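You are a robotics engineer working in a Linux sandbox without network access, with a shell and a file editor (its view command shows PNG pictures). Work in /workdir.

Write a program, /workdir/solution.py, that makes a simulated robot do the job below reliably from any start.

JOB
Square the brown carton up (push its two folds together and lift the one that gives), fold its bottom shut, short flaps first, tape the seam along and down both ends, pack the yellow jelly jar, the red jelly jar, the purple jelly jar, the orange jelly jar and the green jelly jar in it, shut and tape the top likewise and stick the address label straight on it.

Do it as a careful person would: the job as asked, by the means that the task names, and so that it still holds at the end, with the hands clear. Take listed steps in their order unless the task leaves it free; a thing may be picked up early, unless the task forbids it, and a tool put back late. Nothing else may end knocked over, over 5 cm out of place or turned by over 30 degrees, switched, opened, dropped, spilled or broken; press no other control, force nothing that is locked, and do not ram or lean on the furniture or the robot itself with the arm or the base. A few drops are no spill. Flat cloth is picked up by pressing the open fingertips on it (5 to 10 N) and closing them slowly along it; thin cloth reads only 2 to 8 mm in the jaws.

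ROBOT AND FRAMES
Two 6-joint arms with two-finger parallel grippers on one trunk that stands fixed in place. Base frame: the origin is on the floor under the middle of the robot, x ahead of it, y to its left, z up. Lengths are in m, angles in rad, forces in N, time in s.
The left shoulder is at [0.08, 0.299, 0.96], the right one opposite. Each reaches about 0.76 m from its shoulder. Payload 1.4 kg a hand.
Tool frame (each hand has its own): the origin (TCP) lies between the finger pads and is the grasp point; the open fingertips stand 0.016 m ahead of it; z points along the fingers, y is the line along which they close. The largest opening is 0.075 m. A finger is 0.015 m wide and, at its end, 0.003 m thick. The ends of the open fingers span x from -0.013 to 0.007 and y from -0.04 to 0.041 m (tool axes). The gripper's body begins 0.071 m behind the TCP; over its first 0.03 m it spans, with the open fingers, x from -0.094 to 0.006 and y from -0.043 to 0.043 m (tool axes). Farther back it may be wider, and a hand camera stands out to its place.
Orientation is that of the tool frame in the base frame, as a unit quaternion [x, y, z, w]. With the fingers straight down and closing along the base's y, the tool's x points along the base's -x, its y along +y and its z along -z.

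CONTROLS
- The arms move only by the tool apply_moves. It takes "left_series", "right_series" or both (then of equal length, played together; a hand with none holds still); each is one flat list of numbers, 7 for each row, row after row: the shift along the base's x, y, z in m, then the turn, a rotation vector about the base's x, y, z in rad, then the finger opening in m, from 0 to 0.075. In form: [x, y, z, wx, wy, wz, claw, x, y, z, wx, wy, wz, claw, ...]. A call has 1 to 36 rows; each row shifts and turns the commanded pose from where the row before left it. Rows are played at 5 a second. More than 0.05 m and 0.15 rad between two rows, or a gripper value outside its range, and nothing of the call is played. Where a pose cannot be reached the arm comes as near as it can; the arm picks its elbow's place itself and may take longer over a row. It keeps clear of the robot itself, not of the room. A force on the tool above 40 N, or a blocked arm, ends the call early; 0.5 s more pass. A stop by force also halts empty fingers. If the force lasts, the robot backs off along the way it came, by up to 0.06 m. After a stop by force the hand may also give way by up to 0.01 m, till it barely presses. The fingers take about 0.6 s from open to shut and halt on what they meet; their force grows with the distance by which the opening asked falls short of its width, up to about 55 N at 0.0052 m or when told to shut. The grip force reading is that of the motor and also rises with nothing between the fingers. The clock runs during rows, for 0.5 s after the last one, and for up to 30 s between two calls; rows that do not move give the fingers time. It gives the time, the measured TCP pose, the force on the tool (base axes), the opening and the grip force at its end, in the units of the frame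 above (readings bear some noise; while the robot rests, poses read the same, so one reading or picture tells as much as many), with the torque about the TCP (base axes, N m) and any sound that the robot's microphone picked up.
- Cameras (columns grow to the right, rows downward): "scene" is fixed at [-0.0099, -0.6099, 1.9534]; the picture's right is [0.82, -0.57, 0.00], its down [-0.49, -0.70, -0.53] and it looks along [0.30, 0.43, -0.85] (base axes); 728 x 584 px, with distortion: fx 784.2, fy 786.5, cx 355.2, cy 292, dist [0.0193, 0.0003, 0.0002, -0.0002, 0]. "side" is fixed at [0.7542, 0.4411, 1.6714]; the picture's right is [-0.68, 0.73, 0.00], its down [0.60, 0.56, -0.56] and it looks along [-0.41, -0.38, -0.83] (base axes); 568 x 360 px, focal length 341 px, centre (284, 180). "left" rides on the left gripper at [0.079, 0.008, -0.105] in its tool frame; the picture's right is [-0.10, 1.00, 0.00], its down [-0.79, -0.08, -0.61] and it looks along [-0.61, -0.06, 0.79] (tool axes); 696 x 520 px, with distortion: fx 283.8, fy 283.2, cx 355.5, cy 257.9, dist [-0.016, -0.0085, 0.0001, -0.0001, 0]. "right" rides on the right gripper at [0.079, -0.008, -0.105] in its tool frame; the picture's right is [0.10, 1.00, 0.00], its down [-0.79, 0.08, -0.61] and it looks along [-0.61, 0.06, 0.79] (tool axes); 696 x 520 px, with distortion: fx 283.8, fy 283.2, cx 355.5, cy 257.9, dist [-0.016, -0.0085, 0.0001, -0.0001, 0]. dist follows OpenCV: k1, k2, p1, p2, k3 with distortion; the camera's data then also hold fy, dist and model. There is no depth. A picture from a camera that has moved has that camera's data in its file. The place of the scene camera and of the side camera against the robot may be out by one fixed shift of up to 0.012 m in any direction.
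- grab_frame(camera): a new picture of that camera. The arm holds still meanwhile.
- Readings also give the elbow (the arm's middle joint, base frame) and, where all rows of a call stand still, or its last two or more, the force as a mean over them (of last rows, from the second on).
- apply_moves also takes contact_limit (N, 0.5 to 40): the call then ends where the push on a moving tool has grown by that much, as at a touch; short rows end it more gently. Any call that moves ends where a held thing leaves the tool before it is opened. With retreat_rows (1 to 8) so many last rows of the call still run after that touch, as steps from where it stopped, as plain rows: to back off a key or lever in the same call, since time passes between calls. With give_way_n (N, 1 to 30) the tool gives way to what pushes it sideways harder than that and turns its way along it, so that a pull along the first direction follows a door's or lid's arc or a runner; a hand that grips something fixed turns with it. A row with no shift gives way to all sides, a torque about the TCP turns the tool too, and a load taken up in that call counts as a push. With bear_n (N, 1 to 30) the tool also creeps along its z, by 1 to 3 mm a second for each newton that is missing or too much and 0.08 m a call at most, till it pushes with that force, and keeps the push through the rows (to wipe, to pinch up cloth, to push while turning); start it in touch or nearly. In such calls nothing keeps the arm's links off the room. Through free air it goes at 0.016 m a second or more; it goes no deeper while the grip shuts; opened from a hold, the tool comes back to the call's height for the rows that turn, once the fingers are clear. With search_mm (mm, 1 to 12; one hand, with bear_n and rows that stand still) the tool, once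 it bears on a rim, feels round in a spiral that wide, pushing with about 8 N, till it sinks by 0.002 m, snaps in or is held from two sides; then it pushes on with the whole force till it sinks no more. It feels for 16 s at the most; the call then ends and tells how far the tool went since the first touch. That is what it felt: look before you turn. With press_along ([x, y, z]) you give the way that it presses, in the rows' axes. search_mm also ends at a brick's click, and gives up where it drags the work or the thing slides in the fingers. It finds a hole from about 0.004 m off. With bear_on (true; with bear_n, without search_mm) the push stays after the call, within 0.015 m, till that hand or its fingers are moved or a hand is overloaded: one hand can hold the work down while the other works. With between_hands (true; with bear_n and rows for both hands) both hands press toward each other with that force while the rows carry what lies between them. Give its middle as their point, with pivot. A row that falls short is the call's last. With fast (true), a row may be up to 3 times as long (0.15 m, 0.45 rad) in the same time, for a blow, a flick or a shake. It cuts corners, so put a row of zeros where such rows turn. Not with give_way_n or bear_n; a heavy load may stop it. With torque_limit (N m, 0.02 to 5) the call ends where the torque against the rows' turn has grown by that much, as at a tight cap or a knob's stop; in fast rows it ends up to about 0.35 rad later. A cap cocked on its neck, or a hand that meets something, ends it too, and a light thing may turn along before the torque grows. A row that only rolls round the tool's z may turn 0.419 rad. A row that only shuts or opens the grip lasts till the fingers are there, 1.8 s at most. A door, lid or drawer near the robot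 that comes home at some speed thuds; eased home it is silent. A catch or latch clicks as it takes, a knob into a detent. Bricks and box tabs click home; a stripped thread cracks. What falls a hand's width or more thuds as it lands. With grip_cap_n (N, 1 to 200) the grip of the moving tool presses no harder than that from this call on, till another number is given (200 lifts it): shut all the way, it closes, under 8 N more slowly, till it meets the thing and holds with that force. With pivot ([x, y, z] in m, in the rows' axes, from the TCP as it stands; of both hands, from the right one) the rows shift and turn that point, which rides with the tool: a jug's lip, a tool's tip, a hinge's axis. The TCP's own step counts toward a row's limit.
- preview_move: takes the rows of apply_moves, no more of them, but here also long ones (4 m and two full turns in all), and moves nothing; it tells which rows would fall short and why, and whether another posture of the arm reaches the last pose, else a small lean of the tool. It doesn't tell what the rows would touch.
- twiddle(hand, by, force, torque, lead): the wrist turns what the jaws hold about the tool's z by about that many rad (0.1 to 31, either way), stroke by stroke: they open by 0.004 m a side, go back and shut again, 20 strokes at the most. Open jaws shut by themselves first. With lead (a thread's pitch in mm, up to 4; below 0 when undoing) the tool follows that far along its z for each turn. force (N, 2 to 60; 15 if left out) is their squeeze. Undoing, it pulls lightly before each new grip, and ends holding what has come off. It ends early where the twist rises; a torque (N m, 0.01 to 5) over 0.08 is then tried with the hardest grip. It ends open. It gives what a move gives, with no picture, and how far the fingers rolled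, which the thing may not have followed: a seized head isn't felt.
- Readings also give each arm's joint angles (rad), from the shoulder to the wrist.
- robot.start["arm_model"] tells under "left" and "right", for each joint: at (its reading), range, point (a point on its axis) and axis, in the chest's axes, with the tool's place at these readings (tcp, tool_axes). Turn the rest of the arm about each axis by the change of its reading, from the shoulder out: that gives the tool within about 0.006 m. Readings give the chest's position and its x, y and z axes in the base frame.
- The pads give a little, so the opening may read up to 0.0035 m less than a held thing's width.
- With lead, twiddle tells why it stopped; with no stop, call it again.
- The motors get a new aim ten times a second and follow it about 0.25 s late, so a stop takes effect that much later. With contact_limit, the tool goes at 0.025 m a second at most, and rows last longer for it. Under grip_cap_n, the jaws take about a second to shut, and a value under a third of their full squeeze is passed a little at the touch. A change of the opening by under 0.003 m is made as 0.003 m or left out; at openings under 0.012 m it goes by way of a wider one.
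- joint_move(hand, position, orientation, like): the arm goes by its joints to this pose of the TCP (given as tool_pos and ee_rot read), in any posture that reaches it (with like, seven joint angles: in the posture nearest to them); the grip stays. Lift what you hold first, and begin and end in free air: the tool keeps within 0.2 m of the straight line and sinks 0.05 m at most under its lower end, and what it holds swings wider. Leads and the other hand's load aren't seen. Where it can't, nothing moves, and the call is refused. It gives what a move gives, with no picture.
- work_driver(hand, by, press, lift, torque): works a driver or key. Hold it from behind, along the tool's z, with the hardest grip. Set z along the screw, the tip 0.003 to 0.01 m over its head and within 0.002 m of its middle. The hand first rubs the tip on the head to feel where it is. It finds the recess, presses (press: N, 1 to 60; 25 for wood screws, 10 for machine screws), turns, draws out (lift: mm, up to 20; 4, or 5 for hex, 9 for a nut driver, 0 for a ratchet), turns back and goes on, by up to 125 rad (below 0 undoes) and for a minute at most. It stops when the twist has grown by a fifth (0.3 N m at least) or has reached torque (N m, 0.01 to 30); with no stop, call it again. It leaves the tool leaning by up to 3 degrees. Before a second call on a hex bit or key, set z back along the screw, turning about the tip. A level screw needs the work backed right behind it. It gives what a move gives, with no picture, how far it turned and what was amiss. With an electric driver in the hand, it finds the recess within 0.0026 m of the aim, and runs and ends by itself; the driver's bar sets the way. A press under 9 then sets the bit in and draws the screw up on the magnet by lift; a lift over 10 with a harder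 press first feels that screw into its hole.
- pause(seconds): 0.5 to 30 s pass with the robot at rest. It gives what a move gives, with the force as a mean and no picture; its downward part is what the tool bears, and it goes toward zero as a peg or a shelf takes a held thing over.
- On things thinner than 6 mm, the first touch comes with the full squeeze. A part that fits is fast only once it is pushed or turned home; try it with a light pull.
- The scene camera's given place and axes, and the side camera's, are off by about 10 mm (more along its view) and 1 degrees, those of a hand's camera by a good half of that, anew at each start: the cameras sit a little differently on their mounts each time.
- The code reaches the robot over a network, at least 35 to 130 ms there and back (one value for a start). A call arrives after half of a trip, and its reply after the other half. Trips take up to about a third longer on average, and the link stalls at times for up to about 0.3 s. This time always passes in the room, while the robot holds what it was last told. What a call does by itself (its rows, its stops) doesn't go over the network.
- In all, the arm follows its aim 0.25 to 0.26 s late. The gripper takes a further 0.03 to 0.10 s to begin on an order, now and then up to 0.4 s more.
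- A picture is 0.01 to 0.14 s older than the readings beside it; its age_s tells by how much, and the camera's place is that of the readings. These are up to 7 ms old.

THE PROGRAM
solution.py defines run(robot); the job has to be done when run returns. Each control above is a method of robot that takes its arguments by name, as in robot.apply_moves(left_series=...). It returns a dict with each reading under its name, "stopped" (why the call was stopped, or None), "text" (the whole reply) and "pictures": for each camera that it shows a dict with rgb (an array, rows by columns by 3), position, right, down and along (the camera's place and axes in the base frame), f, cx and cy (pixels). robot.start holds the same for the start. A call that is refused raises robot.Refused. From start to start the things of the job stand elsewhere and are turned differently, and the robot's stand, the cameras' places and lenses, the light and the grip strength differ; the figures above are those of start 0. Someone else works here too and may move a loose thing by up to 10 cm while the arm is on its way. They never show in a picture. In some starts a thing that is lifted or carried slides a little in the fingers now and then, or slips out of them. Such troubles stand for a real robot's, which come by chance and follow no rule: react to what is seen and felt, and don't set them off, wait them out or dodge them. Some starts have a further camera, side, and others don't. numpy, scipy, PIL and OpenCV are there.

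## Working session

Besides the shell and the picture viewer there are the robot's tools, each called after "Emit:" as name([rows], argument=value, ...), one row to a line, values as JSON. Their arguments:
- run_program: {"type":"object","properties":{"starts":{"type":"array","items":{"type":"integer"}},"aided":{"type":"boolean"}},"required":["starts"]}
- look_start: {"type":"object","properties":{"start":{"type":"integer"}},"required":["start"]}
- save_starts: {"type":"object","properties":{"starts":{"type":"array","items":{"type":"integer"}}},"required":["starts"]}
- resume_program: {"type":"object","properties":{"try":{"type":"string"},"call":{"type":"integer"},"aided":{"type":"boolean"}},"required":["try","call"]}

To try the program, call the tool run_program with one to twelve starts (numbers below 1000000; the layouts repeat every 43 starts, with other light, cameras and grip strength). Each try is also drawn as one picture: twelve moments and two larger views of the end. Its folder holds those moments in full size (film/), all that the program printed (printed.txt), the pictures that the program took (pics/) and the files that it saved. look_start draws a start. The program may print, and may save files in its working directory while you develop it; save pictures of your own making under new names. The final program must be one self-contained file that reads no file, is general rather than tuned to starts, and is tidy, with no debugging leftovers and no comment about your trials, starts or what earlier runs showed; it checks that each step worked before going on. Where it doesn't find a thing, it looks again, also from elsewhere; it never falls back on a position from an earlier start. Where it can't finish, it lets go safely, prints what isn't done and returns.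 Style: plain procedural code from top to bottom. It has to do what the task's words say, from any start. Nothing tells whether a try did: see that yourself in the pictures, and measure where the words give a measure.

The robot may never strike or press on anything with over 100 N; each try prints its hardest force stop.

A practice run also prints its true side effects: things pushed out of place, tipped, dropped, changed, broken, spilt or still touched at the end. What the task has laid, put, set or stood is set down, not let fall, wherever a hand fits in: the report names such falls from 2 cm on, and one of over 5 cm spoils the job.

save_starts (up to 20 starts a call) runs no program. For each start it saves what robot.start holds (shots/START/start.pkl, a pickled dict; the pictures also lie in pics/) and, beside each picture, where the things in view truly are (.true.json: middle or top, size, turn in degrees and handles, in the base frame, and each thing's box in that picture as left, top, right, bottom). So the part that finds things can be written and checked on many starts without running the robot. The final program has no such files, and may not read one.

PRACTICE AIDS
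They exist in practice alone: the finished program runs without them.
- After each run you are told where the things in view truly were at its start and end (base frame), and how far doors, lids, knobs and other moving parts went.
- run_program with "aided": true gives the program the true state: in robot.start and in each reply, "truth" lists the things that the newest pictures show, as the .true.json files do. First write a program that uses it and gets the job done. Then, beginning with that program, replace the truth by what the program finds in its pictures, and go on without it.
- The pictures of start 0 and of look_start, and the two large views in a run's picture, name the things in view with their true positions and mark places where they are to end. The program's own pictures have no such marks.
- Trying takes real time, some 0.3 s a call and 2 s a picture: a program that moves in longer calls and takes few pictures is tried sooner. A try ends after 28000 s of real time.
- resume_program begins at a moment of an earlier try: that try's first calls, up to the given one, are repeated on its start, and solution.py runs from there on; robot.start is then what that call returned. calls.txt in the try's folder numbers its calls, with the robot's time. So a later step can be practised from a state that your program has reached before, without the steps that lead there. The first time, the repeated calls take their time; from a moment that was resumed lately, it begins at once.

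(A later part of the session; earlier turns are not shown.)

```bash
cd /workdir && cat src/k_carry.py src/l_tape.py src/m_turn.py
```

```text
# ---------------------------------------------------------------- carrying things

GUN_NOSE = balls((-0.035, 0.02, 0, 0.028), (0, 0, 0.015, 0.013), (0, 0, -0.015, 0.013), (-0.005, 0.045, 0, 0.026))
GUN_BALLS = np.vstack([GUN_NOSE, balls(*[(x, 0.0335, 0, 0.017) for x in (-0.275, -0.25, -0.225, -0.2, -0.175)]),
                       np.c_[circle(ROLL, 0.028, 6)[0], [0.028] * 6]])
BODIES = {GUN: (GUN_BALLS, 3.7, vec(-0.114, 0.044, 0)), LABEL: (balls(), 0.0, 0 * EZ),
          **{name: (balls((0, 0, 0.024, 0.025), (0, 0, 0.042, 0.025)), 1.2, 0.03 * EZ) for name in JARS}}


def hold(hand, name, p, R):
    """Notes how a thing lies in the hand."""
    place, axes = where(hand)
    S.grip[hand] = grip = SimpleNamespace(name=name, p=(p - place) @ axes, R=axes.T @ R)
    shape, weight, middle = BODIES[name]
    S.held[hand], S.load[hand] = placed(shape, grip.p, grip.R), (weight, grip.p + grip.R @ middle)
    S.things.pop(name, None)


def unhold(hand):
    S.grip[hand], S.held[hand], S.load[hand] = None, balls(), NO_LOAD


def held_pose(hand):
    p, R = where(hand)
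    return p + R @ S.grip[hand].p, R @ S.grip[hand].R


def bring(hand, p, R, push=0 * EZ):
    """The waypoint that puts the held thing at this pose, where it pushes with its origin."""
    axes = R @ S.grip[hand].R.T
    place = p - axes @ S.grip[hand].p
    return place, axes, S.aim[hand][2], np.r_[push, np.cross(p - place - axes @ TIP, push)]


def seek(name):
    found = find_thing(look_around(), name)
    if not found:
        raise Trouble(f"the {name} is not to be seen")
    S.things[name] = found


def see_thing(name, hand):
    """Looks at a thing from close by; tells if it is where it was thought to be."""
    old = S.things.pop(name)
    found = find_thing([look(hand), look(SCENE)], name, old)
    if not found:
        seek(name)
        return False
    S.things[name] = found
    note("thing", name, herr(name, found.p, found.R))
    return np.linalg.norm(found.p - old.p) + 0.15 * np.linalg.norm(rotvec(found.R @ old.R.T)) < 0.015


def approach(hand, name, grip_on, back):
    """Brings the open hand before a thing, which may have been moved meanwhile, and gives the pose for gripping it."""
    if name not in S.things:
        seek(name)
    for _ in range(4):
        travel(hand, backed(grip_on(S.things[name]), back))
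        if see_thing(name, hand):
            S.taken_from[name] = S.things[name]
            return grip_on(S.things[name])
    raise Trouble(f"the {name} does not keep its place")


def close(hand):
    move(hand, *[pose(hand, claw=0.0)] * 3)


def set_down(hand, p, R, claw):
    """Lowers the held thing till it stands, and opens the hand."""
    move(hand, bring(hand, p + 0.012 * EZ, R), speed=0.08)
    settle(hand, within=0.002, most=4)
    move(hand, bring(hand, p - 0.002 * EZ, R), speed=0.03)
    note("down", miss(hand)[:3] * 1000, force(hand), herr(S.grip[hand].name, *held_pose(hand)))
    S.things[S.grip[hand].name] = thing(S.grip[hand].name, p, R)
    unhold(hand)
    move(hand, *[S.aim[hand]] * 2, *[pose(hand, claw=claw)] * 3)


# ---------------------------------------------------------------- taping

GUN_GRIPS = {RIGHT: (vec(-0.196, 0.0335, 0.003), pointing(0, 30)), LEFT: (vec(-0.239, 0.0335, 0.005), tool_axes(rot_y(rad(10)) @ EZ, EX))}
HANDOVER_AXES = rot_z(rad(22)) @ rot_y(rad(54)) @ rot_x(rad(90))
HANDOVER = vec(0.37, 0.0, 1.19) - HANDOVER_AXES @ (-0.22, 0.0335, 0), HANDOVER_AXES
ROLLER, LEG, TAPE_FORCE, DROOP = 0.012, 0.042, 5.5, 1.0
TOP, HOLDING_FORCE, STEADYING = CARD + ROLLER, 11, pointing(180, 40)
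END, LEAN = {RIGHT: 1.0, LEFT: -1.0}, {RIGHT: 28, LEFT: 23}


def gun_grip(hand, p, R, claw):
    return p + R @ GUN_GRIPS[hand][0], R @ GUN_GRIPS[hand][1], claw, NO_PUSH


def holds_gun(hand):
    return holds(hand, 0.015, 0.03)


def check_gun(hand):
    if not holds_gun(hand):
        raise Trouble(f"the {hand} hand has no hold of the tape gun")


def hold_gun(hand, p, R, droop=0.0):
    """The pads turn the handle flush with them; held level, the gun then droops between them."""
    place, axes = where(hand)
    gripped = (place - p) @ R * (1, 0, 1) + HANDLE[0] * EY
    R = turn(np.cross(R[:, 1], axes[:, 1] * np.sign(R[:, 1] @ axes[:, 1]))) @ R @ rot_y(rad(droop))
    hold(hand, GUN, place - R @ gripped, R)


def take_gun():
    goal = approach(RIGHT, GUN, lambda gun: gun_grip(RIGHT, gun.p, gun.R, 0.055), 0.06)
    gun = S.things[GUN]
    move(RIGHT, backed(goal, 0.04), goal, speed=0.06)
    settle(RIGHT)
    close(RIGHT)
    check_gun(RIGHT)
    hold_gun(RIGHT, gun.p, gun.R, DROOP)
    move(RIGHT, bring(RIGHT, gun.p + 0.02 * EZ, gun.R), bring(RIGHT, gun.p + 0.09 * EZ, gun.R), speed=0.1)
    check_gun(RIGHT)


def put_gun_back():
    if S.grip[LEFT]:
        hand_over(LEFT)
        rest(LEFT)
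    if not S.grip[RIGHT]:
        return
    p, R = S.taken_from[GUN].p, S.taken_from[GUN].R
    hold_gun(RIGHT, *held_pose(RIGHT), 2 * DROOP)
    travel(RIGHT, bring(RIGHT, p + 0.07 * EZ, R))
    set_down(RIGHT, p, R, 0.05)
    move(RIGHT, backed(S.aim[RIGHT], 0.07), speed=0.1)


def hand_over(giver):
    taker = OTHER[giver]
    travel(giver, bring(giver, *HANDOVER))
    travel(taker, backed(gun_grip(taker, *HANDOVER, 0.06), 0.07))
    p, R = held_pose(giver)
    move(taker, gun_grip(taker, p, R, 0.06), speed=0.08)
    settle(taker)
    close(taker)
    check_gun(taker)
    hold_gun(taker, *held_pose(giver))
    unhold(giver)
    move_both({taker: [S.aim[taker]] * 5, giver: [S.aim[giver]] * 2 + [pose(giver, claw=0.06)] * 3})
    move(giver, backed(S.aim[giver], 0.08), speed=0.1)


def gun_on_seam(hand, along, z, w=0.0, lean=0):
    """The roller on the seam, at this distance from the middle toward the hand's end; the handle leans back by lean more than usual."""
    out, a = END[hand] * EX, rad(LEAN[hand] + lean)
    ahead = -(out * np.sin(a) + EZ * np.cos(a))
    axes = np.column_stack([ahead, np.cross(np.cross(out, EZ), ahead), np.cross(out, EZ)])
    return S.box.middle + S.box.axes @ (along * out + (0, w, z)), S.box.axes @ axes


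def roller(hand, along, z, w=0.0, push=(0, 0), lean=0):
    return bring(hand, *gun_on_seam(hand, along, z, w, lean), S.box.axes @ (push[0] * END[hand], 0, push[1]))


def roll(hand, *path, speed=0.04):
    """Rolls while the other hand keeps the carton from sliding; tells if tape was heard coming off."""
    move_both(braced(hand, path), speed)
    check_gun(hand)
    note("roll", ((held_pose(hand)[0] - S.box.middle) @ S.box.axes * 1000).round(), herr(GUN, *held_pose(hand)), terr(S.box), S.reply.get("heard", ""))
    return "rip" in str(S.reply.get("heard"))


def tape_end_wall(hand):
    """Lays tape up the end wall; tells the roller's place across the seam at which it took."""
    wall = HALF_LENGTH + CARD + ROLLER
    for w in (0, -0.007, 0.007, -0.014, 0.014):
        move(hand, roller(hand, wall + 0.012, -LEG, w), speed=0.06)
        settle(hand, within=0.001, most=4)
        roll(hand, roller(hand, wall - 0.006, -LEG, w), speed=0.03)
        started = roll(hand, *[roller(hand, wall, z, w, (-TAPE_FORCE, 0)) for z in (-LEG, -LEG + 0.012)], speed=0.02)
        if started:
            roll(hand, *[roller(hand, wall, z, w, (-f, 0)) for z, f in ((-0.014, TAPE_FORCE), (-0.006, 3), (-0.003, 0))], speed=0.025)
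            return w
        roll(hand, roller(hand, wall + 0.012, -LEG + 0.012, w))
    raise Trouble("the tape did not stick")


def run_along(hand, w, *places):
    """Presses tape on the seam up to each of the places; tells for each if tape came off."""
    return [roll(hand, roller(hand, along, TOP - 0.003, w, (0, -TAPE_FORCE), 3), speed=0.03) for along in places]


def begin_strip(hand):
    """Up the end wall, over the edge and onto the seam; tells the roller's place across it."""
    w = tape_end_wall(hand)
    roll(hand, *[roller(hand, *place, w) for place in ((0.128, 0.012), (0.116, 0.029), (0.094, 0.029))], speed=0.05)
    settle(hand, most=3)
    roll(hand, roller(hand, 0.094, TOP - 0.008, w), speed=0.05)
    run_along(hand, w, 0.094, 0.076)
    return w


def end_strip(hand, w, stop):
    """Along the seam to stop; lifting the gun back then cuts the tape."""
    laid = run_along(hand, w, *np.linspace(0.076, stop, 4)[1:])
    roll(hand, roller(hand, stop, TOP - 0.003, w, (0, -2), 12), roller(hand, stop, TOP + 0.015, w, lean=16), speed=0.03)
    roll(hand, roller(hand, stop + 0.02, 0.06, w, lean=14), roller(hand, stop + 0.05, 0.12, w, lean=12), speed=0.08)
    if not any(laid):
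        raise Trouble("the tape did not stick along the seam")


def hover(hand):
    travel(hand, roller(hand, 0.16, 0.0))
    move(hand, roller(hand, 0.15, -LEG), speed=0.1)


def steady(u):
    """The right hand's open fingertips, on both sides of the seam, keep the carton in place."""
    move(RIGHT, at(u, 0, 0.014, STEADYING, 0.04), at(u, 0, 0.001, STEADYING, 0.04), speed=0.06)
    push_with(RIGHT, -HOLDING_FORCE * EZ)


def lift_off(hand):
    ease(hand)
    shift(hand, 0.06 * EZ, speed=0.08)


def push_carton(place, inward, middle, yaw):
    """The left fingertips push the shut carton at a place on a wall, and keep to it on the way to the new pose."""
    def pusher(share, off, up=0.0, press=0):
        base = frame(*blend(start, (middle, rot_z(rad(yaw))), share))
        return on(base, place - (0.004 + off) * inward + up * EZ, ACROSS_FLAT, 0.0, press * inward)

    start = S.box.middle, S.box.axes
    travel(LEFT, pusher(0, 0.02, 0.04))
    move(LEFT, pusher(0, 0.012), pusher(0, 0), *[pusher(share, 0, 0, 2) for share in np.linspace(0.15, 1, 6)], speed=0.04)
    move(LEFT, pusher(1, 0.015), pusher(1, 0.02, 0.08), speed=0.08)
    expect(x=middle[0], y=middle[1], yaw=yaw)
    rest(LEFT)
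    see_carton(0.012, 6)


def make_room():
    """Pushes the carton to the right if the feeder leaves the gun no room at its left end."""
    for _ in range(2):
        if room_for(placed(GUN_NOSE, *gun_on_seam(LEFT, 0.15, -LEG))) < 0.01 and S.box.middle[1] > -0.05:
            note("room")
            rest(RIGHT)
            push_carton(vec(-HALF_LENGTH - CARD, -0.055, -0.018), EX, S.box.middle + (0.005, -0.055, 0), S.box.yaw)


def tape_right_half():
    """The left hand holds the flaps down meanwhile."""
    take_gun()
    hover(RIGHT)
    see_carton(0.003, 1)
    end_strip(RIGHT, begin_strip(RIGHT), 0.012)


def tape_left_half():
    """The left hand lays a strip from its end till it overlaps the first one; the right hand keeps the carton in place."""
    if not S.grip[LEFT]:
        make_room()
        if not S.grip[RIGHT]:
            take_gun()
        hand_over(RIGHT)
    hover(LEFT)
    travel(RIGHT, at(0.025, 0, 0.05, STEADYING, 0.04))
    see_carton(0.005, 2)
    steady(0.025)
    w = begin_strip(LEFT)
    ease(RIGHT)
    shift(RIGHT, 0.014 * EZ)
    steady(0.088)
    end_strip(LEFT, w, -0.048)


def look_at_top():
    """Pictures of the shut carton from above and from both sides."""
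    rest(RIGHT)
    travel(LEFT, at(0, 0, 0.12, pointing(90, 15), WIDE))
    views = [look(LEFT)]
    rest(LEFT)
    see_carton(0.005, 2, 0, (0, 0, 8, 8))
    return views + S.views


def tape_missing(views, hand):
    """Whether a place on this hand's half of the seam, or on its end wall, is seen to be no more vivid than the card beside it."""
    places = [(u, CARD + 0.001) for u in np.arange(0, 0.101, 0.02)] + [(HALF_LENGTH + CARD + 0.001, -z) for z in (0.012, 0.03)]
    points = np.array([[(END[hand] * u, w, z) for w in (-0.045, -0.01, 0.01, 0.045)] for u, z in places]) @ S.box.axes.T + S.box.middle
    most = np.full(len(places), np.nan)
    for view in views:
        pixels, shown = project(view, points)
        shown &= ~hidden(points.reshape(-1, 3), view["place"], S.box.boxes).reshape(shown.shape)
        colours = sample(view["smooth"], pixels)
        vivid = 1 - colours.min(2) / (colours.max(2) + 1)
        clear = shown.all(1) & (np.linalg.norm(pixels[:, 0] - pixels[:, 3], axis=1) > 25)
        most = np.fmax(most, np.where(clear, vivid[:, 1:3].mean(1) - vivid[:, ::3].mean(1), np.nan))
    note("tape", hand, (most * 100).round())
    return (most < 0.05).any()


# ---------------------------------------------------------------- turning the carton over

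SQUEEZE, BALANCE = 7, -0.011


def squeezing(centre, axes, gap=0.0, press=0.0):
    """Both hands' fingertips on the end walls of a carton that is placed like this; the left ones are apart, so that it turns with them."""
    waypoints = {}
    for hand, lean, spin, claw in ((LEFT, 80, 0, 0.036), (RIGHT, 76, 270, 0.0)):
        out, along = END[hand] * EX, vec(0, np.sin(rad(lean)), -np.cos(rad(lean)))
        R = tool_axes(along * np.cos(rad(40)) - out * np.sin(rad(40)), -out) @ rot_z(rad(spin))
        waypoints[hand] = on(frame(centre, axes), out * (HALF_LENGTH + CARD + 0.003 + gap) + BALANCE * EZ, R, claw, -press * out)
    return waypoints


def tip_over():
    """Takes the carton between both hands and lays it down with its open end toward the robot."""
    def tipped(pitch, x, y, height, yaw, gap=0.0, press=SQUEEZE):
        return squeezing(vec(x, y, S.table + height), rot_z(rad(yaw)) @ rot_x(-rad(pitch)), gap, press)

    for hand, goal in squeezing(body(S.box) + 0.03 * EZ, S.box.axes, 0.04).items():
        travel(hand, goal)
    see_carton(0.005, 2)
    centre, axes, yaw = body(S.box), S.box.axes, S.box.yaw
    together(squeezing(centre, axes, 0.02), speed=0.1)
    settle(*HANDS)
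    together(squeezing(centre, axes), *[squeezing(centre, axes, 0, SQUEEZE)] * 2, speed=0.04)
    x, y = 0.435, choose((0, -0.015, -0.03), lambda side: min(
        spare(h, [w], thing_boxes()) for h, w in tipped(90, 0.435, side, 0.078, -90, 0.02).items()), 0.3)[0]
    together(tipped(0, *centre[:2], 0.18, yaw), tipped(22, 0.44, 0.02, 0.2, (yaw - 100) / 2), tipped(45, 0.44, y / 2, 0.2, -100),
             tipped(68, 0.43, y, 0.19, -92), tipped(90, x, y, 0.15, -90), tipped(90, x, y, 0.078, -90), speed=0.06)
    together(*[tipped(90, x, y, z, -90, gap, 0) for z, gap in ((0.078, 0), (0.078, 0.02), (0.16, 0.04))], speed=0.05)
    S.box = carton(x - WALL / 2, y, S.table, -90, 90, [0] * 4, LYING, 90)
    rest(*HANDS)
    see_carton(0.012, 6)
```

```bash
cd /workdir && cat src/g_plan.py src/h_look.py src/i_open.py
```

```text
# ---------------------------------------------------------------- choosing poses

def frame(middle, axes):
    return SimpleNamespace(middle=middle, axes=axes)


def on(base, tip, R, claw=0.0, push=(0, 0, 0)):
    """A waypoint in a frame such as the carton's: the fingertips' place, the hand's axes, its opening and its push."""
    R = base.axes @ R
    return base.middle + base.axes @ tip - R @ TIP, R, claw, np.r_[base.axes @ push, 0, 0, 0]


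def tip_in(base, hand):
    p, R = where(hand)
    return (p + R @ TIP - base.middle) @ base.axes


def backed(waypoint, by):
    p, R, claw, _ = waypoint
    return p - by * R[:, 2], R, claw, NO_PUSH


def thing_boxes(*but):
    return [box for name, known in S.things.items() if name not in but for box in known.boxes]


def edge_balls(*cartons):
    edges = np.vstack([box_edges(box.boxes)[0] for box in cartons])
    return np.c_[edges, np.zeros(len(edges))]


def room_for(group):
    """The least gap between these balls and the things on the table."""
    near = [box for box in thing_boxes() if cdist([box[0]], group[:, :3]).min() < np.linalg.norm(box[2]) + 0.05]
    return gaps(group, near).min()


def spare(hand, waypoints, boxes=(), others=balls(), back=0.0):
    """How well the arm fits at these poses, and on the way in from that far back: 1 is amply, below 0 not at all."""
    least = min(min(reserve(hand, *w[:2]) for w in waypoints) / 0.12, 1)
    if least < 0:
        return least - 10
    group = np.array([pose_balls(hand, w) for w in [*waypoints, backed(waypoints[0], back)]])
    room = gaps(group, [*boxes, *ROBOT_BOXES, slab(S.table - 0.005), slab(S.table + 0.3, BACK + 0.03)], others)
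    return min(least, (room / np.minimum(0.4 * group[..., 3], 0.01)).min())


def choose(options, worth, enough=0.8):
    """The first option that is good enough, or else the best one, with its worth."""
    best = (None, -np.inf)
    for option in options:
        value = worth(option)
        if value > best[1]:
            best = (option, value)
        if value >= enough:
            break
    return best


# ---------------------------------------------------------------- looking

CAMERAS, USUAL_TABLE, LEAST_TABLE = (LEFT, RIGHT, SCENE), 0.735, {LEFT: 0.41, RIGHT: 0.55}


def rest_pose(hand):
    """Out of the way, with the camera on the working place."""
    return vec(0.28, 0.28 * SIDE[hand], S.table + 0.27), pointing(-45 * SIDE[hand], 22)


def rest(*hands):
    for hand in hands:
        travel(hand, pose(hand, *rest_pose(hand), 0.0 if S.grip[hand] else WIDE))


def look_around():
    """Pictures from many sides, taken with the hands that hold nothing."""
    views = []
    for hand in (h for h in HANDS if not busy(h)):
        for entry in SURVEY[1:7]:
            if spare(hand, [survey_pose(hand, *entry)], carton_boxes(), other_arm(hand)) >= 1:
                with suppress(Trouble):
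                    travel(hand, survey_pose(hand, *entry))
                    views.append(look(hand))
        rest(hand)
    return views + [look(SCENE)]


def survey():
    S.table = USUAL_TABLE
    views = calibrate()
    for _ in range(2):
        S.box = S.box or find_flat_carton(views, S.table, 0.01)
        S.table = S.box.table if S.box else S.table
        for name in (GUN, LABEL, "green", "purple", "red", "yellow", "orange"):
            found = S.things.get(name) or find_thing(views, name)
            if found:
                S.things[name] = found
        missing = [name for name in (GUN, LABEL, *JARS) if name not in S.things] + ["carton"] * (not S.box)
        if not missing:
            break
        views += [v for v in look_around() if v["hand"] in HANDS]
    else:
        raise Trouble("not found: " + ", ".join(missing))
    S.reach = {h: max(LEAST_TABLE[h], *(SIDE[h] * S.things[name].p[1] for name in JARS)) for h in HANDS}
    rest(*HANDS)
    place_scene_camera(look(SCENE))


def other_stances(box):
    """How the carton may have come to rest instead, as long as it is empty."""
    if box.skew < 25 or any(S.packed.values()):
        return []
    taped = box.under > 45 or not S.untaped
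    shapes = [(0, LYING, 90 * taped), (0, STANDING, 90 * taped)] + [(90, STANDING, 0)] * taped
    return [carton(*(body(box) - rot_z(rad(box.yaw))[:, 1] * WALL / 2 * (stance == LYING))[:2], box.table, box.yaw, box.skew, [flaps] * 4, stance, under)
            for flaps, stance, under in shapes if (stance, under) != (box.stance, box.under)]


def see_carton(place=0.008, yaw=3, skew=0, flaps=0, cameras=CAMERAS):
    """Brings what is known of the carton up to date; tells how far it is from where it was thought to be."""
    expect(table=S.table)
    S.views = [look(c) for c in cameras]
    box, score = follow_carton(S.views, S.box, place, yaw, skew, flaps)
    if score < 0.42:
        S.views = [look(c) for c in CAMERAS]
        box, score = max((follow_carton(S.views, guess, 0.05, 15, 2 * skew, 2 * np.asarray(flaps)) for guess in [S.box, *other_stances(S.box)]),
                         key=lambda fit: fit[1])
    if score < 0.42:
        raise Trouble("the carton is not to be seen")
    old, S.box = S.box, box
    return np.linalg.norm(box.middle - old.middle) + 0.1 * abs(rad(box.yaw - old.yaw))


def expect(**changes):
    """Notes what a step should have done to the carton."""
    box = S.box
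    S.box = carton(**{**dict(x=box.middle[0], y=box.middle[1], table=box.table, yaw=box.yaw, skew=box.skew, flaps=box.flaps,
                             stance=box.stance, under=box.under), **changes})


# ---------------------------------------------------------------- squaring the carton up
# The lying carton's level frame: origin on the table at the near end of the right wall's lower crease, x into the carton, y to the left.

TABLE_EDGE = 0.335
LIP, PIN, PUSHER, FOLD_ARC, OVERBEND, SPRUNG_BACK = -FLAP, 0.09, -0.0635, 0.145, 110, 43
WORKING_PLACES = [(0.42, 0.025, -118), (0.412, 0.015, -117), (0.405, 0.005, -115), (0.4, -0.005, -113)]


def ground(box):
    axes = rot_z(rad(box.yaw + 90))
    return frame(vec(*box.boxes[6][0][:2], box.table) - axes @ vec(WALL / 2, HALF_LENGTH, 0), axes)


def lying(floor, skew):
    middle = floor.middle + floor.axes[:, 1] * (HALF_LENGTH - HALF_WIDTH * np.cos(rad(skew)))
    return carton(*middle[:2], floor.middle[2], yaw_of(floor.axes) - 90, skew, [0] * 4, LYING, 0)


FLAT_SHAPE, OPENING_SHAPE = (edge_balls(*[lying(frame(0 * EZ, np.eye(3)), skew) for skew in skews]) for skews in ([2], [2, 90, OVERBEND]))


def pin_pose(floor, tilt, inside, z, push=(0, 0, 0)):
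    return on(floor, (LIP + inside, PIN, z), pointing(0, tilt, -90), 0.0, push)


def fold_pose(floor, R, angle, push=(0, 0, 0), off=0.0):
    a = rad(angle)
    return on(floor, (PUSHER, -0.011 - off - FOLD_ARC * np.cos(a), max(0.007, FOLD_ARC * np.sin(a) - 0.003)), R, 0.0, push)


def opening_hands(floor):
    """The left hand's tilt and the right hand's axes for opening the carton there, and how well all of it fits."""
    boxes, free = thing_boxes(), room_for(placed(OPENING_SHAPE, floor.middle, floor.axes)) / 0.01
    if free < -0.8:
        return None, None, free - 5
    tilt, left = choose((36, 44), lambda t: spare(LEFT, [pin_pose(floor, t, 0, 0.004)], boxes))
    if left < -0.8:
        return None, None, left - 5
    pinning = pose_balls(LEFT, pin_pose(floor, tilt, 0, 0.004))
    R, right = choose([pointing(h, t, -90) for h, t in ((95, 40), (105, 36), (115, 36), (80, 36), (100, 28))], lambda R: min(
        spare(RIGHT, [fold_pose(floor, R, 0, off=0.02), fold_pose(floor, R, 0), fold_pose(floor, R, 60)], boxes, pinning),
        spare(RIGHT, [fold_pose(floor, R, OVERBEND)], boxes, pinning - (0, 0, 0, 0.012))))
    return tilt, R, min(free, left, right, flap_grip(lying(floor, SPRUNG_BACK))[1] if right > -0.8 else right)


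def way_to_room():
    """The flat carton's level frames on the way to the nearest place where there is room to open it; none if it lies there."""
    def moved(by):
        Q = rot_z(by[2] * rad(500))
        return frame(middle + by * (1, 1, 0) + Q @ (start.middle - middle), Q @ start.axes)

    def way(by):
        ways = [[moved(by * (s + early * s * (1 - s))) for s in (0.2, 0.4, 0.6, 0.8, 1)] for early in (0 * EZ, *CORNERS[1:-1])]
        return choose(ways, lambda floors: room_for(np.vstack([placed(FLAT_SHAPE, f.middle, f.axes) for f in floors])), enough)

    def worth(by):
        floor = moved(by)
        on_table = min((floor.middle + floor.axes @ (LIP, y, 0))[0] + slack - TABLE_EDGE for y, slack in ((PIN, 0), (-0.15, 0.04)))
        value = on_table / 0.01 + 0.8 + (not by.any())
        value = min(value, opening_hands(floor)[2] + 0.3 * (not by.any())) if value > -0.8 else value - 5
        tried.append((value, by))
        return value - 20 * (value > -0.8 and way(by)[1] < enough)

    start, middle, enough, tried = ground(S.box), S.box.middle * (1, 1, 0), min(0.003, room_for(edge_balls(S.box)) - 0.002), []
    options = [0.02 * vec(x, y, a) for x in range(-6, 7) for y in range(-6, 10) for a in range(-4, 5)]
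    by, value = choose(sorted(options, key=np.linalg.norm), worth)
    if value < 0.5:
        finer = [near + 0.007 * d for _, near in sorted(tried, key=lambda t: -t[0])[:12] for d in (*CORNERS, *np.eye(3), *-np.eye(3))]
        by, value = choose([by, *finer], worth)
    note("slide", by * (1, 1, 500), round(value, 2))
    return [start, *way(by)[0]] if by.any() and value > -0.8 else []


def slide_carton(floors):
    """Slides the flat carton under a fingertip of each hand, unless it has been moved meanwhile."""
    def hands(floor, up, push=0):
        return {h: on(floor, (-0.02, y, 0.011 + up), pointing(-25 * SIDE[h], 18, -60 * SIDE[h]), 0.0, -push * EZ)
                for h, y in ((LEFT, 0.16), (RIGHT, -0.08))}

    for hand, waypoint in hands(floors[0], 0.035).items():
        travel(hand, waypoint)
    if see_carton(0.006, 2) < 0.02:
        together(hands(floors[0], -0.002), *[hands(floor, 0, 4) for floor in (*floors, floors[-1])], speed=0.06)
        settle(*HANDS, within=0.003)
        ease(*HANDS)
        together(hands(floors[-1], 0.05), speed=0.1)
        S.box = lying(floors[-1], 2)
        see_carton(0.012, 4)


def pin_lip(floor, tilt):
    """Sets the left fingertips on the strip of the lower layer that stands out from under the upper one; tells if they are on it."""
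    move(LEFT, pin_pose(floor, tilt, 0.02, 0.022), pin_pose(floor, tilt, 0.02, 0.012, (0, 0, -4)), speed=0.04)
    top = tip_in(floor, LEFT)[2]
    move(LEFT, pin_pose(floor, tilt, 0.02, top + 0.01), pin_pose(floor, tilt, -0.008, top + 0.01), pin_pose(floor, tilt, -0.008, top - 0.004), speed=0.06)
    settle(LEFT, within=0.001)
    move(LEFT, pin_pose(floor, tilt, 0.003, top - 0.004), pin_pose(floor, tilt, 0.009, top - 0.01), speed=0.015)
    push_with(LEFT, floor.axes @ (1, 0, -6))
    note("lip", top * 1000, tip_in(floor, LEFT) * 1000)
    return 0.005 < top - tip_in(floor, LEFT)[2] < 0.0092


def open_carton():
    """Holds the lower layer down and pushes the right fold up and over, so that the creases keep the carton open."""
    floor = ground(S.box)
    tilt, R, fit = opening_hands(floor)
    if fit < -0.8:
        raise Trouble("there is no room to open the carton")
    travel(LEFT, pin_pose(floor, tilt, -0.01, 0.045))
    travel(RIGHT, backed(fold_pose(floor, R, 0, off=0.015), 0.05))
    moved = see_carton(0.004, 1)
    S.table, floor = S.box.table, ground(S.box)
    if moved < 0.015 and pin_lip(floor, tilt):
        push_with(LEFT, floor.axes @ (3, 0, -20))
        see_carton(0.004, 1)
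        floor = ground(S.box)
        move(RIGHT, fold_pose(floor, R, 0, off=0.005), speed=0.08)
        settle(RIGHT)
        move(RIGHT, fold_pose(floor, R, 0, off=-0.011), speed=0.02)
        move_both({RIGHT: [fold_pose(floor, R, 0, (0, 8, -1))], LEFT: [pose(LEFT, push=floor.axes @ (3, -4, -20))]})
        move(RIGHT, *[fold_pose(floor, R, a, (0, 8, 0)) for a in (6, 12, 20, 30, 40)], speed=0.04)
        note("fold", tip_in(floor, RIGHT) * 1000, force(RIGHT), tsum())
        move(RIGHT, *[fold_pose(floor, R, a, (0, f, 0)) for a, f in ((50, 7), (65, 5), (80, 5), (95, 5), (OVERBEND, 5))], speed=0.08)
        note("fold", tip_in(floor, RIGHT) * 1000, force(RIGHT), tsum())
        move(RIGHT, *[fold_pose(floor, R, a, (0, f, 0)) for a, f in ((100, 2), (85, 0), (70, 0), (50, 0))], fold_pose(floor, R, 45, off=0.05), speed=0.1)
    ease(LEFT)
    move(LEFT, pin_pose(floor, tilt, -0.02, 0.025), pin_pose(floor, tilt, -0.04, 0.06), speed=0.06)
    rest(LEFT)
    views = [look(camera) for camera in CAMERAS]
    S.box, _ = max((follow_carton(views, lying(floor, skew), 0.01, 3, spread, 2) for skew, spread in ((SPRUNG_BACK, 8), (2, 0))), key=lambda fit: fit[1])


def open_up():
    for _ in range(4):
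        for _ in range(3):
            floors = way_to_room()
            if not floors:
                break
            slide_carton(floors)
        open_carton()
        if S.box.skew > 25:
            return
    raise Trouble("the carton does not open")


def flap_pose(base, skew, u, tilt, droop=0, claw=0.05):
    """The right hand on the long flap at +w, its jaws turned out of the flap's plane by droop."""
    place = vec(HALF_WIDTH * np.cos(rad(skew)) + u, HALF_WIDTH * np.sin(rad(skew)) + CARD / 2, FLAP - 0.017)
    return base.middle + base.axes @ place, base.axes @ rot_x(-rad(droop)) @ pointing(180, tilt), claw, NO_PUSH


def flap_grip(box):
    """The grip on the lying carton's upper flap as (place along it, tilt, droop), and how well it fits."""
    return choose([(0.025, tilt, droop) for droop in (12, 20, 30) for tilt in (40, 30, 50)],
                  lambda grip: spare(RIGHT, [flap_pose(box, box.skew, *grip)], thing_boxes(), back=0.05))


def aloft(box, over, yaw, pitch, gap):
    """The carton's frame, tipped by pitch from standing, with its body over a place and its lowest corner by gap above the table."""
    corners = (np.vstack([m + (CORNERS * half) @ A.T for m, A, half in box.boxes]) - box.middle) @ box.axes
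    axes = rot_z(rad(yaw)) @ rot_x(rad(pitch))
    return frame(vec(*(over + axes[:, 2] * WALL / 2)[:2], S.table + gap - (corners @ axes[2]).min()), axes)


def check_flap(hand):
    if not holds_flap(hand):
        raise Trouble(f"the {hand} hand has no hold of its flap")


def upright(place):
    return carton(*place[:2], S.table, place[2], 90, [0] * 4, STANDING, 90)


def working_place():
    """The middle and the yaw that let both hands work on the standing carton once it is square."""
    *place, yaw = choose(WORKING_PLACES, lambda at: room_for(edge_balls(upright(at))), 0.02)[0]
    skew = rad(S.box.skew)
    return vec(*place, 0) + rot_z(rad(yaw)) @ (HALF_WIDTH * vec(-np.cos(skew), 1 - np.sin(skew), 0)), yaw


def stand_up():
    """Takes the lying carton by its upper flap, swings it under the hand and sets it down on its far end; the hand keeps hold."""
    grip, _ = flap_grip(S.box)
    travel(RIGHT, backed(flap_pose(S.box, S.box.skew, *grip), 0.05))
    see_carton(0.004, 1, 2, 2, (RIGHT, SCENE))
    box, (u, tilt, droop), (goal, yaw) = S.box, grip, working_place()
    note("place", *goal[:2], yaw)
    move(RIGHT, flap_pose(box, box.skew, *grip), speed=0.08)
    shift(RIGHT, 0.008 * EZ, speed=0.02, claw=0.0)
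    shift(RIGHT, 0.012 * EZ, speed=0.03)
    check_flap(RIGHT)
    steps = [aloft(box, body(box) + share * (goal - body(box)), box.yaw + share * (yaw - box.yaw), pitch * (90 - droop), gap)
             for share, pitch, gap in ((0, 1, 0.003), (0.1, 0.85, 0.03), (0.4, 0.55, 0.035), (0.8, 0.2, 0.035), (1, 0, 0.03), (1, 0, 0.012), (1, 0, -0.001))]
    path = [flap_pose(step, box.skew, u, tilt, claw=0.0) for step in steps]
    move(RIGHT, *path[:-1], speed=0.1)
    settle(RIGHT)
    move(RIGHT, path[-1], speed=0.03)
    check_flap(RIGHT)
    expect(x=goal[0], y=goal[1], yaw=yaw, stance=STANDING)
    see_carton(0.008, 3, 4, 4)
```

```bash
cd /workdir && cat src/n_jars.py src/o_label.py
```

```text
# ---------------------------------------------------------------- the jars

# For each hand, the places in the carton that it can fill: u, w, and the hand's heading and tilt there.
SLOTS = {LEFT: [(-0.075, -0.014, 0, -12), (0.075, -0.014, 180, -12), (0.0, -0.016, 0, -6)],
         RIGHT: [(0.039, 0.042, -100, -12), (-0.039, 0.042, -90, -12), (0.0, -0.042, 75, -12)]}
PACKING_TILT, FLOOR, TIGHT = -12, 2 * CARD, -0.5


def jar_grip(p, heading, tilt, claw=0.07):
    """From above the fingers hold the lid; from the side they reach farther round the jar."""
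    R, height, short = pointing(heading, tilt), np.interp(tilt, (20, 60), (0.057, 0.047)), np.interp(tilt, (15, 45), (0.008, 0))
    return p + height * EZ - short * R[:, 2] + 0.003 * R[:, 0], R, claw, NO_PUSH


def jar_heading(hand, name, p, tilt, packing=False):
    """The hand's heading for a jar that stands at p, and how well it fits, now or when the carton stands ready for packing."""
    outward = np.degrees(np.arctan2(*(p - ARM_BASE[hand])[1::-1]))
    boxes = thing_boxes(name) + (upright(WORKING_PLACES[0]).boxes if packing and S.box.stance == LYING else S.box.boxes)
    return choose([outward + a * s for a in (0, 20, 40, 60, 75, 90, 100, 108) for s in (1, -1)],
                  lambda heading: spare(hand, [jar_grip(p, heading, tilt)], boxes, back=0.05), 0.7)


def holds_jar(hand):
    return holds(hand, 0.04, 0.053)


def check_jar(hand):
    if not holds_jar(hand):
        raise Trouble(f"the {hand} hand has no hold of the jar")


def take_jar(hand, name, tilt):
    def grip_on(jar):
        heading, fit = jar_heading(hand, name, jar.p, tilt)
        if fit < TIGHT:
            raise Trouble(f"the {name} jar cannot be gripped")
        return jar_grip(jar.p, heading, tilt)

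    goal = approach(hand, name, grip_on, 0.07)
    move(hand, backed(goal, 0.03), speed=0.1)
    settle(hand, within=0.003)
    move(hand, goal, speed=0.06)
    settle(hand)
    close(hand)
    check_jar(hand)
    (place, R), p, axes = where(hand), S.things[name].p, goal[1] @ pointing(0, tilt).T
    hold(hand, name, p + axes[:, 1] * (axes[:, 1] @ (place - p)), axes)
    move(hand, *[bring(hand, held_pose(hand)[0] + z * EZ, axes) for z in (0.02, 0.06, 0.1)], speed=0.12)
    check_jar(hand)


def carry_jar(hand, p, R):
    travel(hand, bring(hand, p, R))
    check_jar(hand)


def stand_jar(hand, spot):
    """Sets the jar down on the table."""
    tilt = np.degrees(np.arctan2(S.grip[hand].R[2, 0], -S.grip[hand].R[2, 2]))
    R = rot_z(rad(jar_heading(hand, S.grip[hand].name, spot, tilt)[0]))
    carry_jar(hand, spot + 0.1 * EZ, R)
    set_down(hand, spot, R, 0.07)
    move(hand, backed(S.aim[hand], 0.07), speed=0.1)


def hands_for(name):
    return sorted(HANDS, key=lambda hand: -SIDE[hand] * S.things[name].p[1])


def in_the_way(p):
    """Whether a jar there hinders opening the carton or turning it over."""
    if S.box.under > 45:
        return False
    swept = [box for skew in (2, OVERBEND) for box in lying(ground(S.box), skew).boxes]
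    return (p[0] < 0.58 and -0.23 < p[1] < 0.3) or (p[0] < 0.61 and abs(p[1]) < 0.2) or room_round(p, swept) < 0.03


def room_round(p, boxes):
    return gaps(balls((*p + 0.03 * EZ, JAR_RADIUS)), boxes)[0]


def fetching(hand, name, packing=False):
    """The hand's tilt for taking the jar from where it stands, and how well it fits."""
    return choose(range(0, 60, 4), lambda tilt: jar_heading(hand, name, S.things[name].p, tilt, packing)[1], 0.7)


def parking(hand, name):
    """The hand's tilt for moving the jar, a spot for it, and how well both fit."""
    def room(spot):
        return min(room_round(spot, thing_boxes(name) + S.box.boxes), room_round(spot, S.things[GUN].boxes) - 0.03)

    p, (tilt, fit) = S.things[name].p, fetching(hand, name)
    spots = [vec(x, y * SIDE[hand], S.table) for x in (0.37, 0.395, 0.42, 0.445, 0.47) for y in np.arange(S.reach[hand], 0.2, -0.02)]
    spots = sorted((s for s in spots if room(s) > 0.015 and not in_the_way(s)), key=lambda s: 0.1 * np.linalg.norm(s - p) - min(room(s), 0.05))
    spot, fit_there = choose(spots * int(fit > TIGHT), lambda s: min(jar_heading(hand, name, s, tilt)[1], jar_heading(hand, name, s, PACKING_TILT, True)[1]), 0.7)
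    return tilt, spot, min(fit, fit_there)


def park_jar(name):
    """Stands the jar where it is out of the way and can be gripped for packing."""
    hand, fit = choose(hands_for(name), lambda h: parking(h, name)[2], 0.5)
    if fit < TIGHT:
        raise Trouble(f"the {name} jar cannot be moved")
    tilt, spot, _ = parking(hand, name)
    note("park", name, hand, tilt, spot, fit)
    take_jar(hand, name, tilt)
    stand_jar(hand, spot)
    rest(hand)


def packing_hand(name):
    """The hand that can grip the jar for packing and has a slot left, or None."""
    for hand in hands_for(name):
        if len(S.packed[hand]) < 3 and jar_heading(hand, name, S.things[name].p, PACKING_TILT)[1] > 0.5:
            return hand
    return None


def clear_the_way():
    """Moves the jars that are in the carton's way, or would be out of reach behind it."""
    for name in sorted(JARS, key=lambda n: S.things[n].p[0]):
        if in_the_way(S.things[name].p) or all(fetching(hand, name, True)[1] < 0.5 for hand in hands_for(name)):
            park_jar(name)


def pack_jar(name):
    """Lowers the jar into the carton, over the middle at first and then into its slot."""
    def over_slot(height, inward):
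        place = vec(u, w, height - WALL - CARD) - inward * unit((u, 2 * w, 0))
        return S.box.middle + S.box.axes @ place, S.box.axes @ rot_z(rad(heading))

    if name not in S.things:
        seek(name)
    if not packing_hand(name):
        park_jar(name)
    hand = packing_hand(name)
    u, w, heading, tilt = SLOTS[hand][len(S.packed[hand])]
    take_jar(hand, name, tilt)
    carry_jar(hand, *over_slot(0.2, 0.02))
    see_carton(0.005, 2)
    way = [reachable(hand, bring(hand, *over_slot(*step))) for step in ((0.2, 0.02), (0.15, 0.02), (0.11, 0.015), (0.085, 0.005), (0.05, 0.002))]
    for stretch in (way[:2], way[2:4], way[4:]):
        move(hand, *stretch, speed=0.08)
        settle(hand, within=0.003, most=3)
        note("in", miss(hand)[:3] * 1000, herr(name, *held_pose(hand)), terr(S.box))
        if not holds_jar(hand) or np.linalg.norm(miss(hand)[:3]) > 0.012:
            raise Trouble(f"the {name} jar does not go in")
    set_down(hand, *over_slot(FLOOR, 0), 0.056)
    S.packed[hand].append(name)
    del S.things[name]
    move(hand, *[(p, R, 0.056, NO_PUSH) for p, R, _, _ in way[::-1][:-1]], speed=0.12)
    rest(hand)


# ---------------------------------------------------------------- the label

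LABEL_YAW, LABEL_LANE, FAR_END, FREE_LENGTH = -166, -0.027, -0.057, 0.1


def turn_for_label():
    """Pushes the near wall by its left end, so that the carton turns till the left hand can lay the label along it."""
    see_carton(0.005, 2)
    for _ in range(3):
        pivot = S.box.middle + 0.085 * S.box.axes[:, 0]
        if S.box.yaw > LABEL_YAW + 9:
            push_carton(vec(-0.085, -HALF_WIDTH - CARD, -0.03), EY, pivot + rot_z(rad(LABEL_YAW - S.box.yaw)) @ (S.box.middle - pivot), LABEL_YAW)


def whiteness(views, p, R):
    """How much of the label's shape looks white there."""
    return colour_layer(views, p + patch(-0.045, 0.045, -0.03, 0.03)[None] @ R.T, "white").mean()


def label_grip(label):
    """Open jaws over and under the end that stands out from the feeder."""
    def at_tilt(tilt):
        return on(frame(label.p, label.R), (0.014 - LABEL_HALF[0], 0, 0), pointing(0, tilt, -90), 0.03)

    return at_tilt(choose((62, 56, 68, 50), lambda tilt: spare(LEFT, [at_tilt(tilt)], back=0.08))[0])


def take_label():
    goal = approach(LEFT, LABEL, label_grip, 0.08)
    label = S.things[LABEL]
    move(LEFT, (goal[0] - 0.03 * label.R[:, 0], *goal[1:]), speed=0.06)
    settle(LEFT)
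    move(LEFT, goal, speed=0.04)
    settle(LEFT)
    close(LEFT)
    move(LEFT, *[pose(LEFT, goal[0] + label.R @ by) for by in ((-0.01, 0, 0.015), (-0.03, 0, 0.055), (-0.05, 0, 0.115))], speed=0.035)
    travel(LEFT, laying(34, 0.05))
    if whiteness([look(camera) for camera in CAMERAS], label.p, label.R) > 0.35:
        raise Trouble("the label stayed on the feeder")
    hold(LEFT, LABEL, *where(LEFT))
    S.things["feeder"] = label


def laying(slope, up=0.0):
    """The left hand, which holds the label at this slope with its far end on the carton."""
    a = rad(slope)
    return at(FAR_END + FREE_LENGTH * np.cos(a), LABEL_LANE, 0.004 + up + FREE_LENGTH * np.sin(a), pointing(180, 68, -90))


def lay_label():
    """The left hand lays the label down from its far end; the right one holds it there while the left draws off, then wipes it on."""
    def wiper(along, up=0.0, press=0):
        return at(FAR_END + along, LABEL_LANE, 0.006 + up, R, 0.0, (0, 0, -press))

    see_carton(0.004, 1)
    travel(LEFT, laying(34, 0.03), speed=0.1)
    settle(LEFT)
    move(LEFT, *[laying(slope) for slope in (34, 25, 15, 6)], speed=0.04)
    settle(LEFT)
    R, _ = choose([pointing(h, t, r) for t in (35, 25, 45) for h in (230, 215, 245) for r in (0, 90, -90)],
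                  lambda R: spare(RIGHT, [at(FAR_END + s, LABEL_LANE, z, R) for s, z in ((0.02, 0.04), (0.05, 0.006))], (), other_arm(RIGHT)))
    note("wiper", _, [(t.get("centre"), t.get("yaw"), t.get("tilt")) for t in truth(LABEL)])
    travel(RIGHT, wiper(0.015, 0.04))
    settle(RIGHT)
    move(RIGHT, wiper(0.015), wiper(0.015, 0, 6), wiper(0.05, 0, 6), wiper(0.05, 0, 11), speed=0.04)
    unhold(LEFT)
    move(LEFT, *[pose(LEFT, claw=0.012)] * 3)
    back, place = S.box.axes[:, 0], S.aim[LEFT][0]
    move(LEFT, pose(LEFT, place + 0.035 * back), pose(LEFT, place + 0.04 * back + 0.04 * EZ), speed=0.03)
    rest(LEFT)
    move(RIGHT, wiper(0.05, 0, 5), wiper(0.108, 0, 5), wiper(0.108), wiper(0.108, 0.05), speed=0.04)
    views = look_at_top()
    note("label", truth(LABEL), [t.get("yaw") for t in truth("brown carton")])
    if whiteness(views[:1], S.box.middle + S.box.axes @ (0, LABEL_LANE, CARD), S.box.axes) < 0.4:
        raise Trouble("the label is not on the carton")
```

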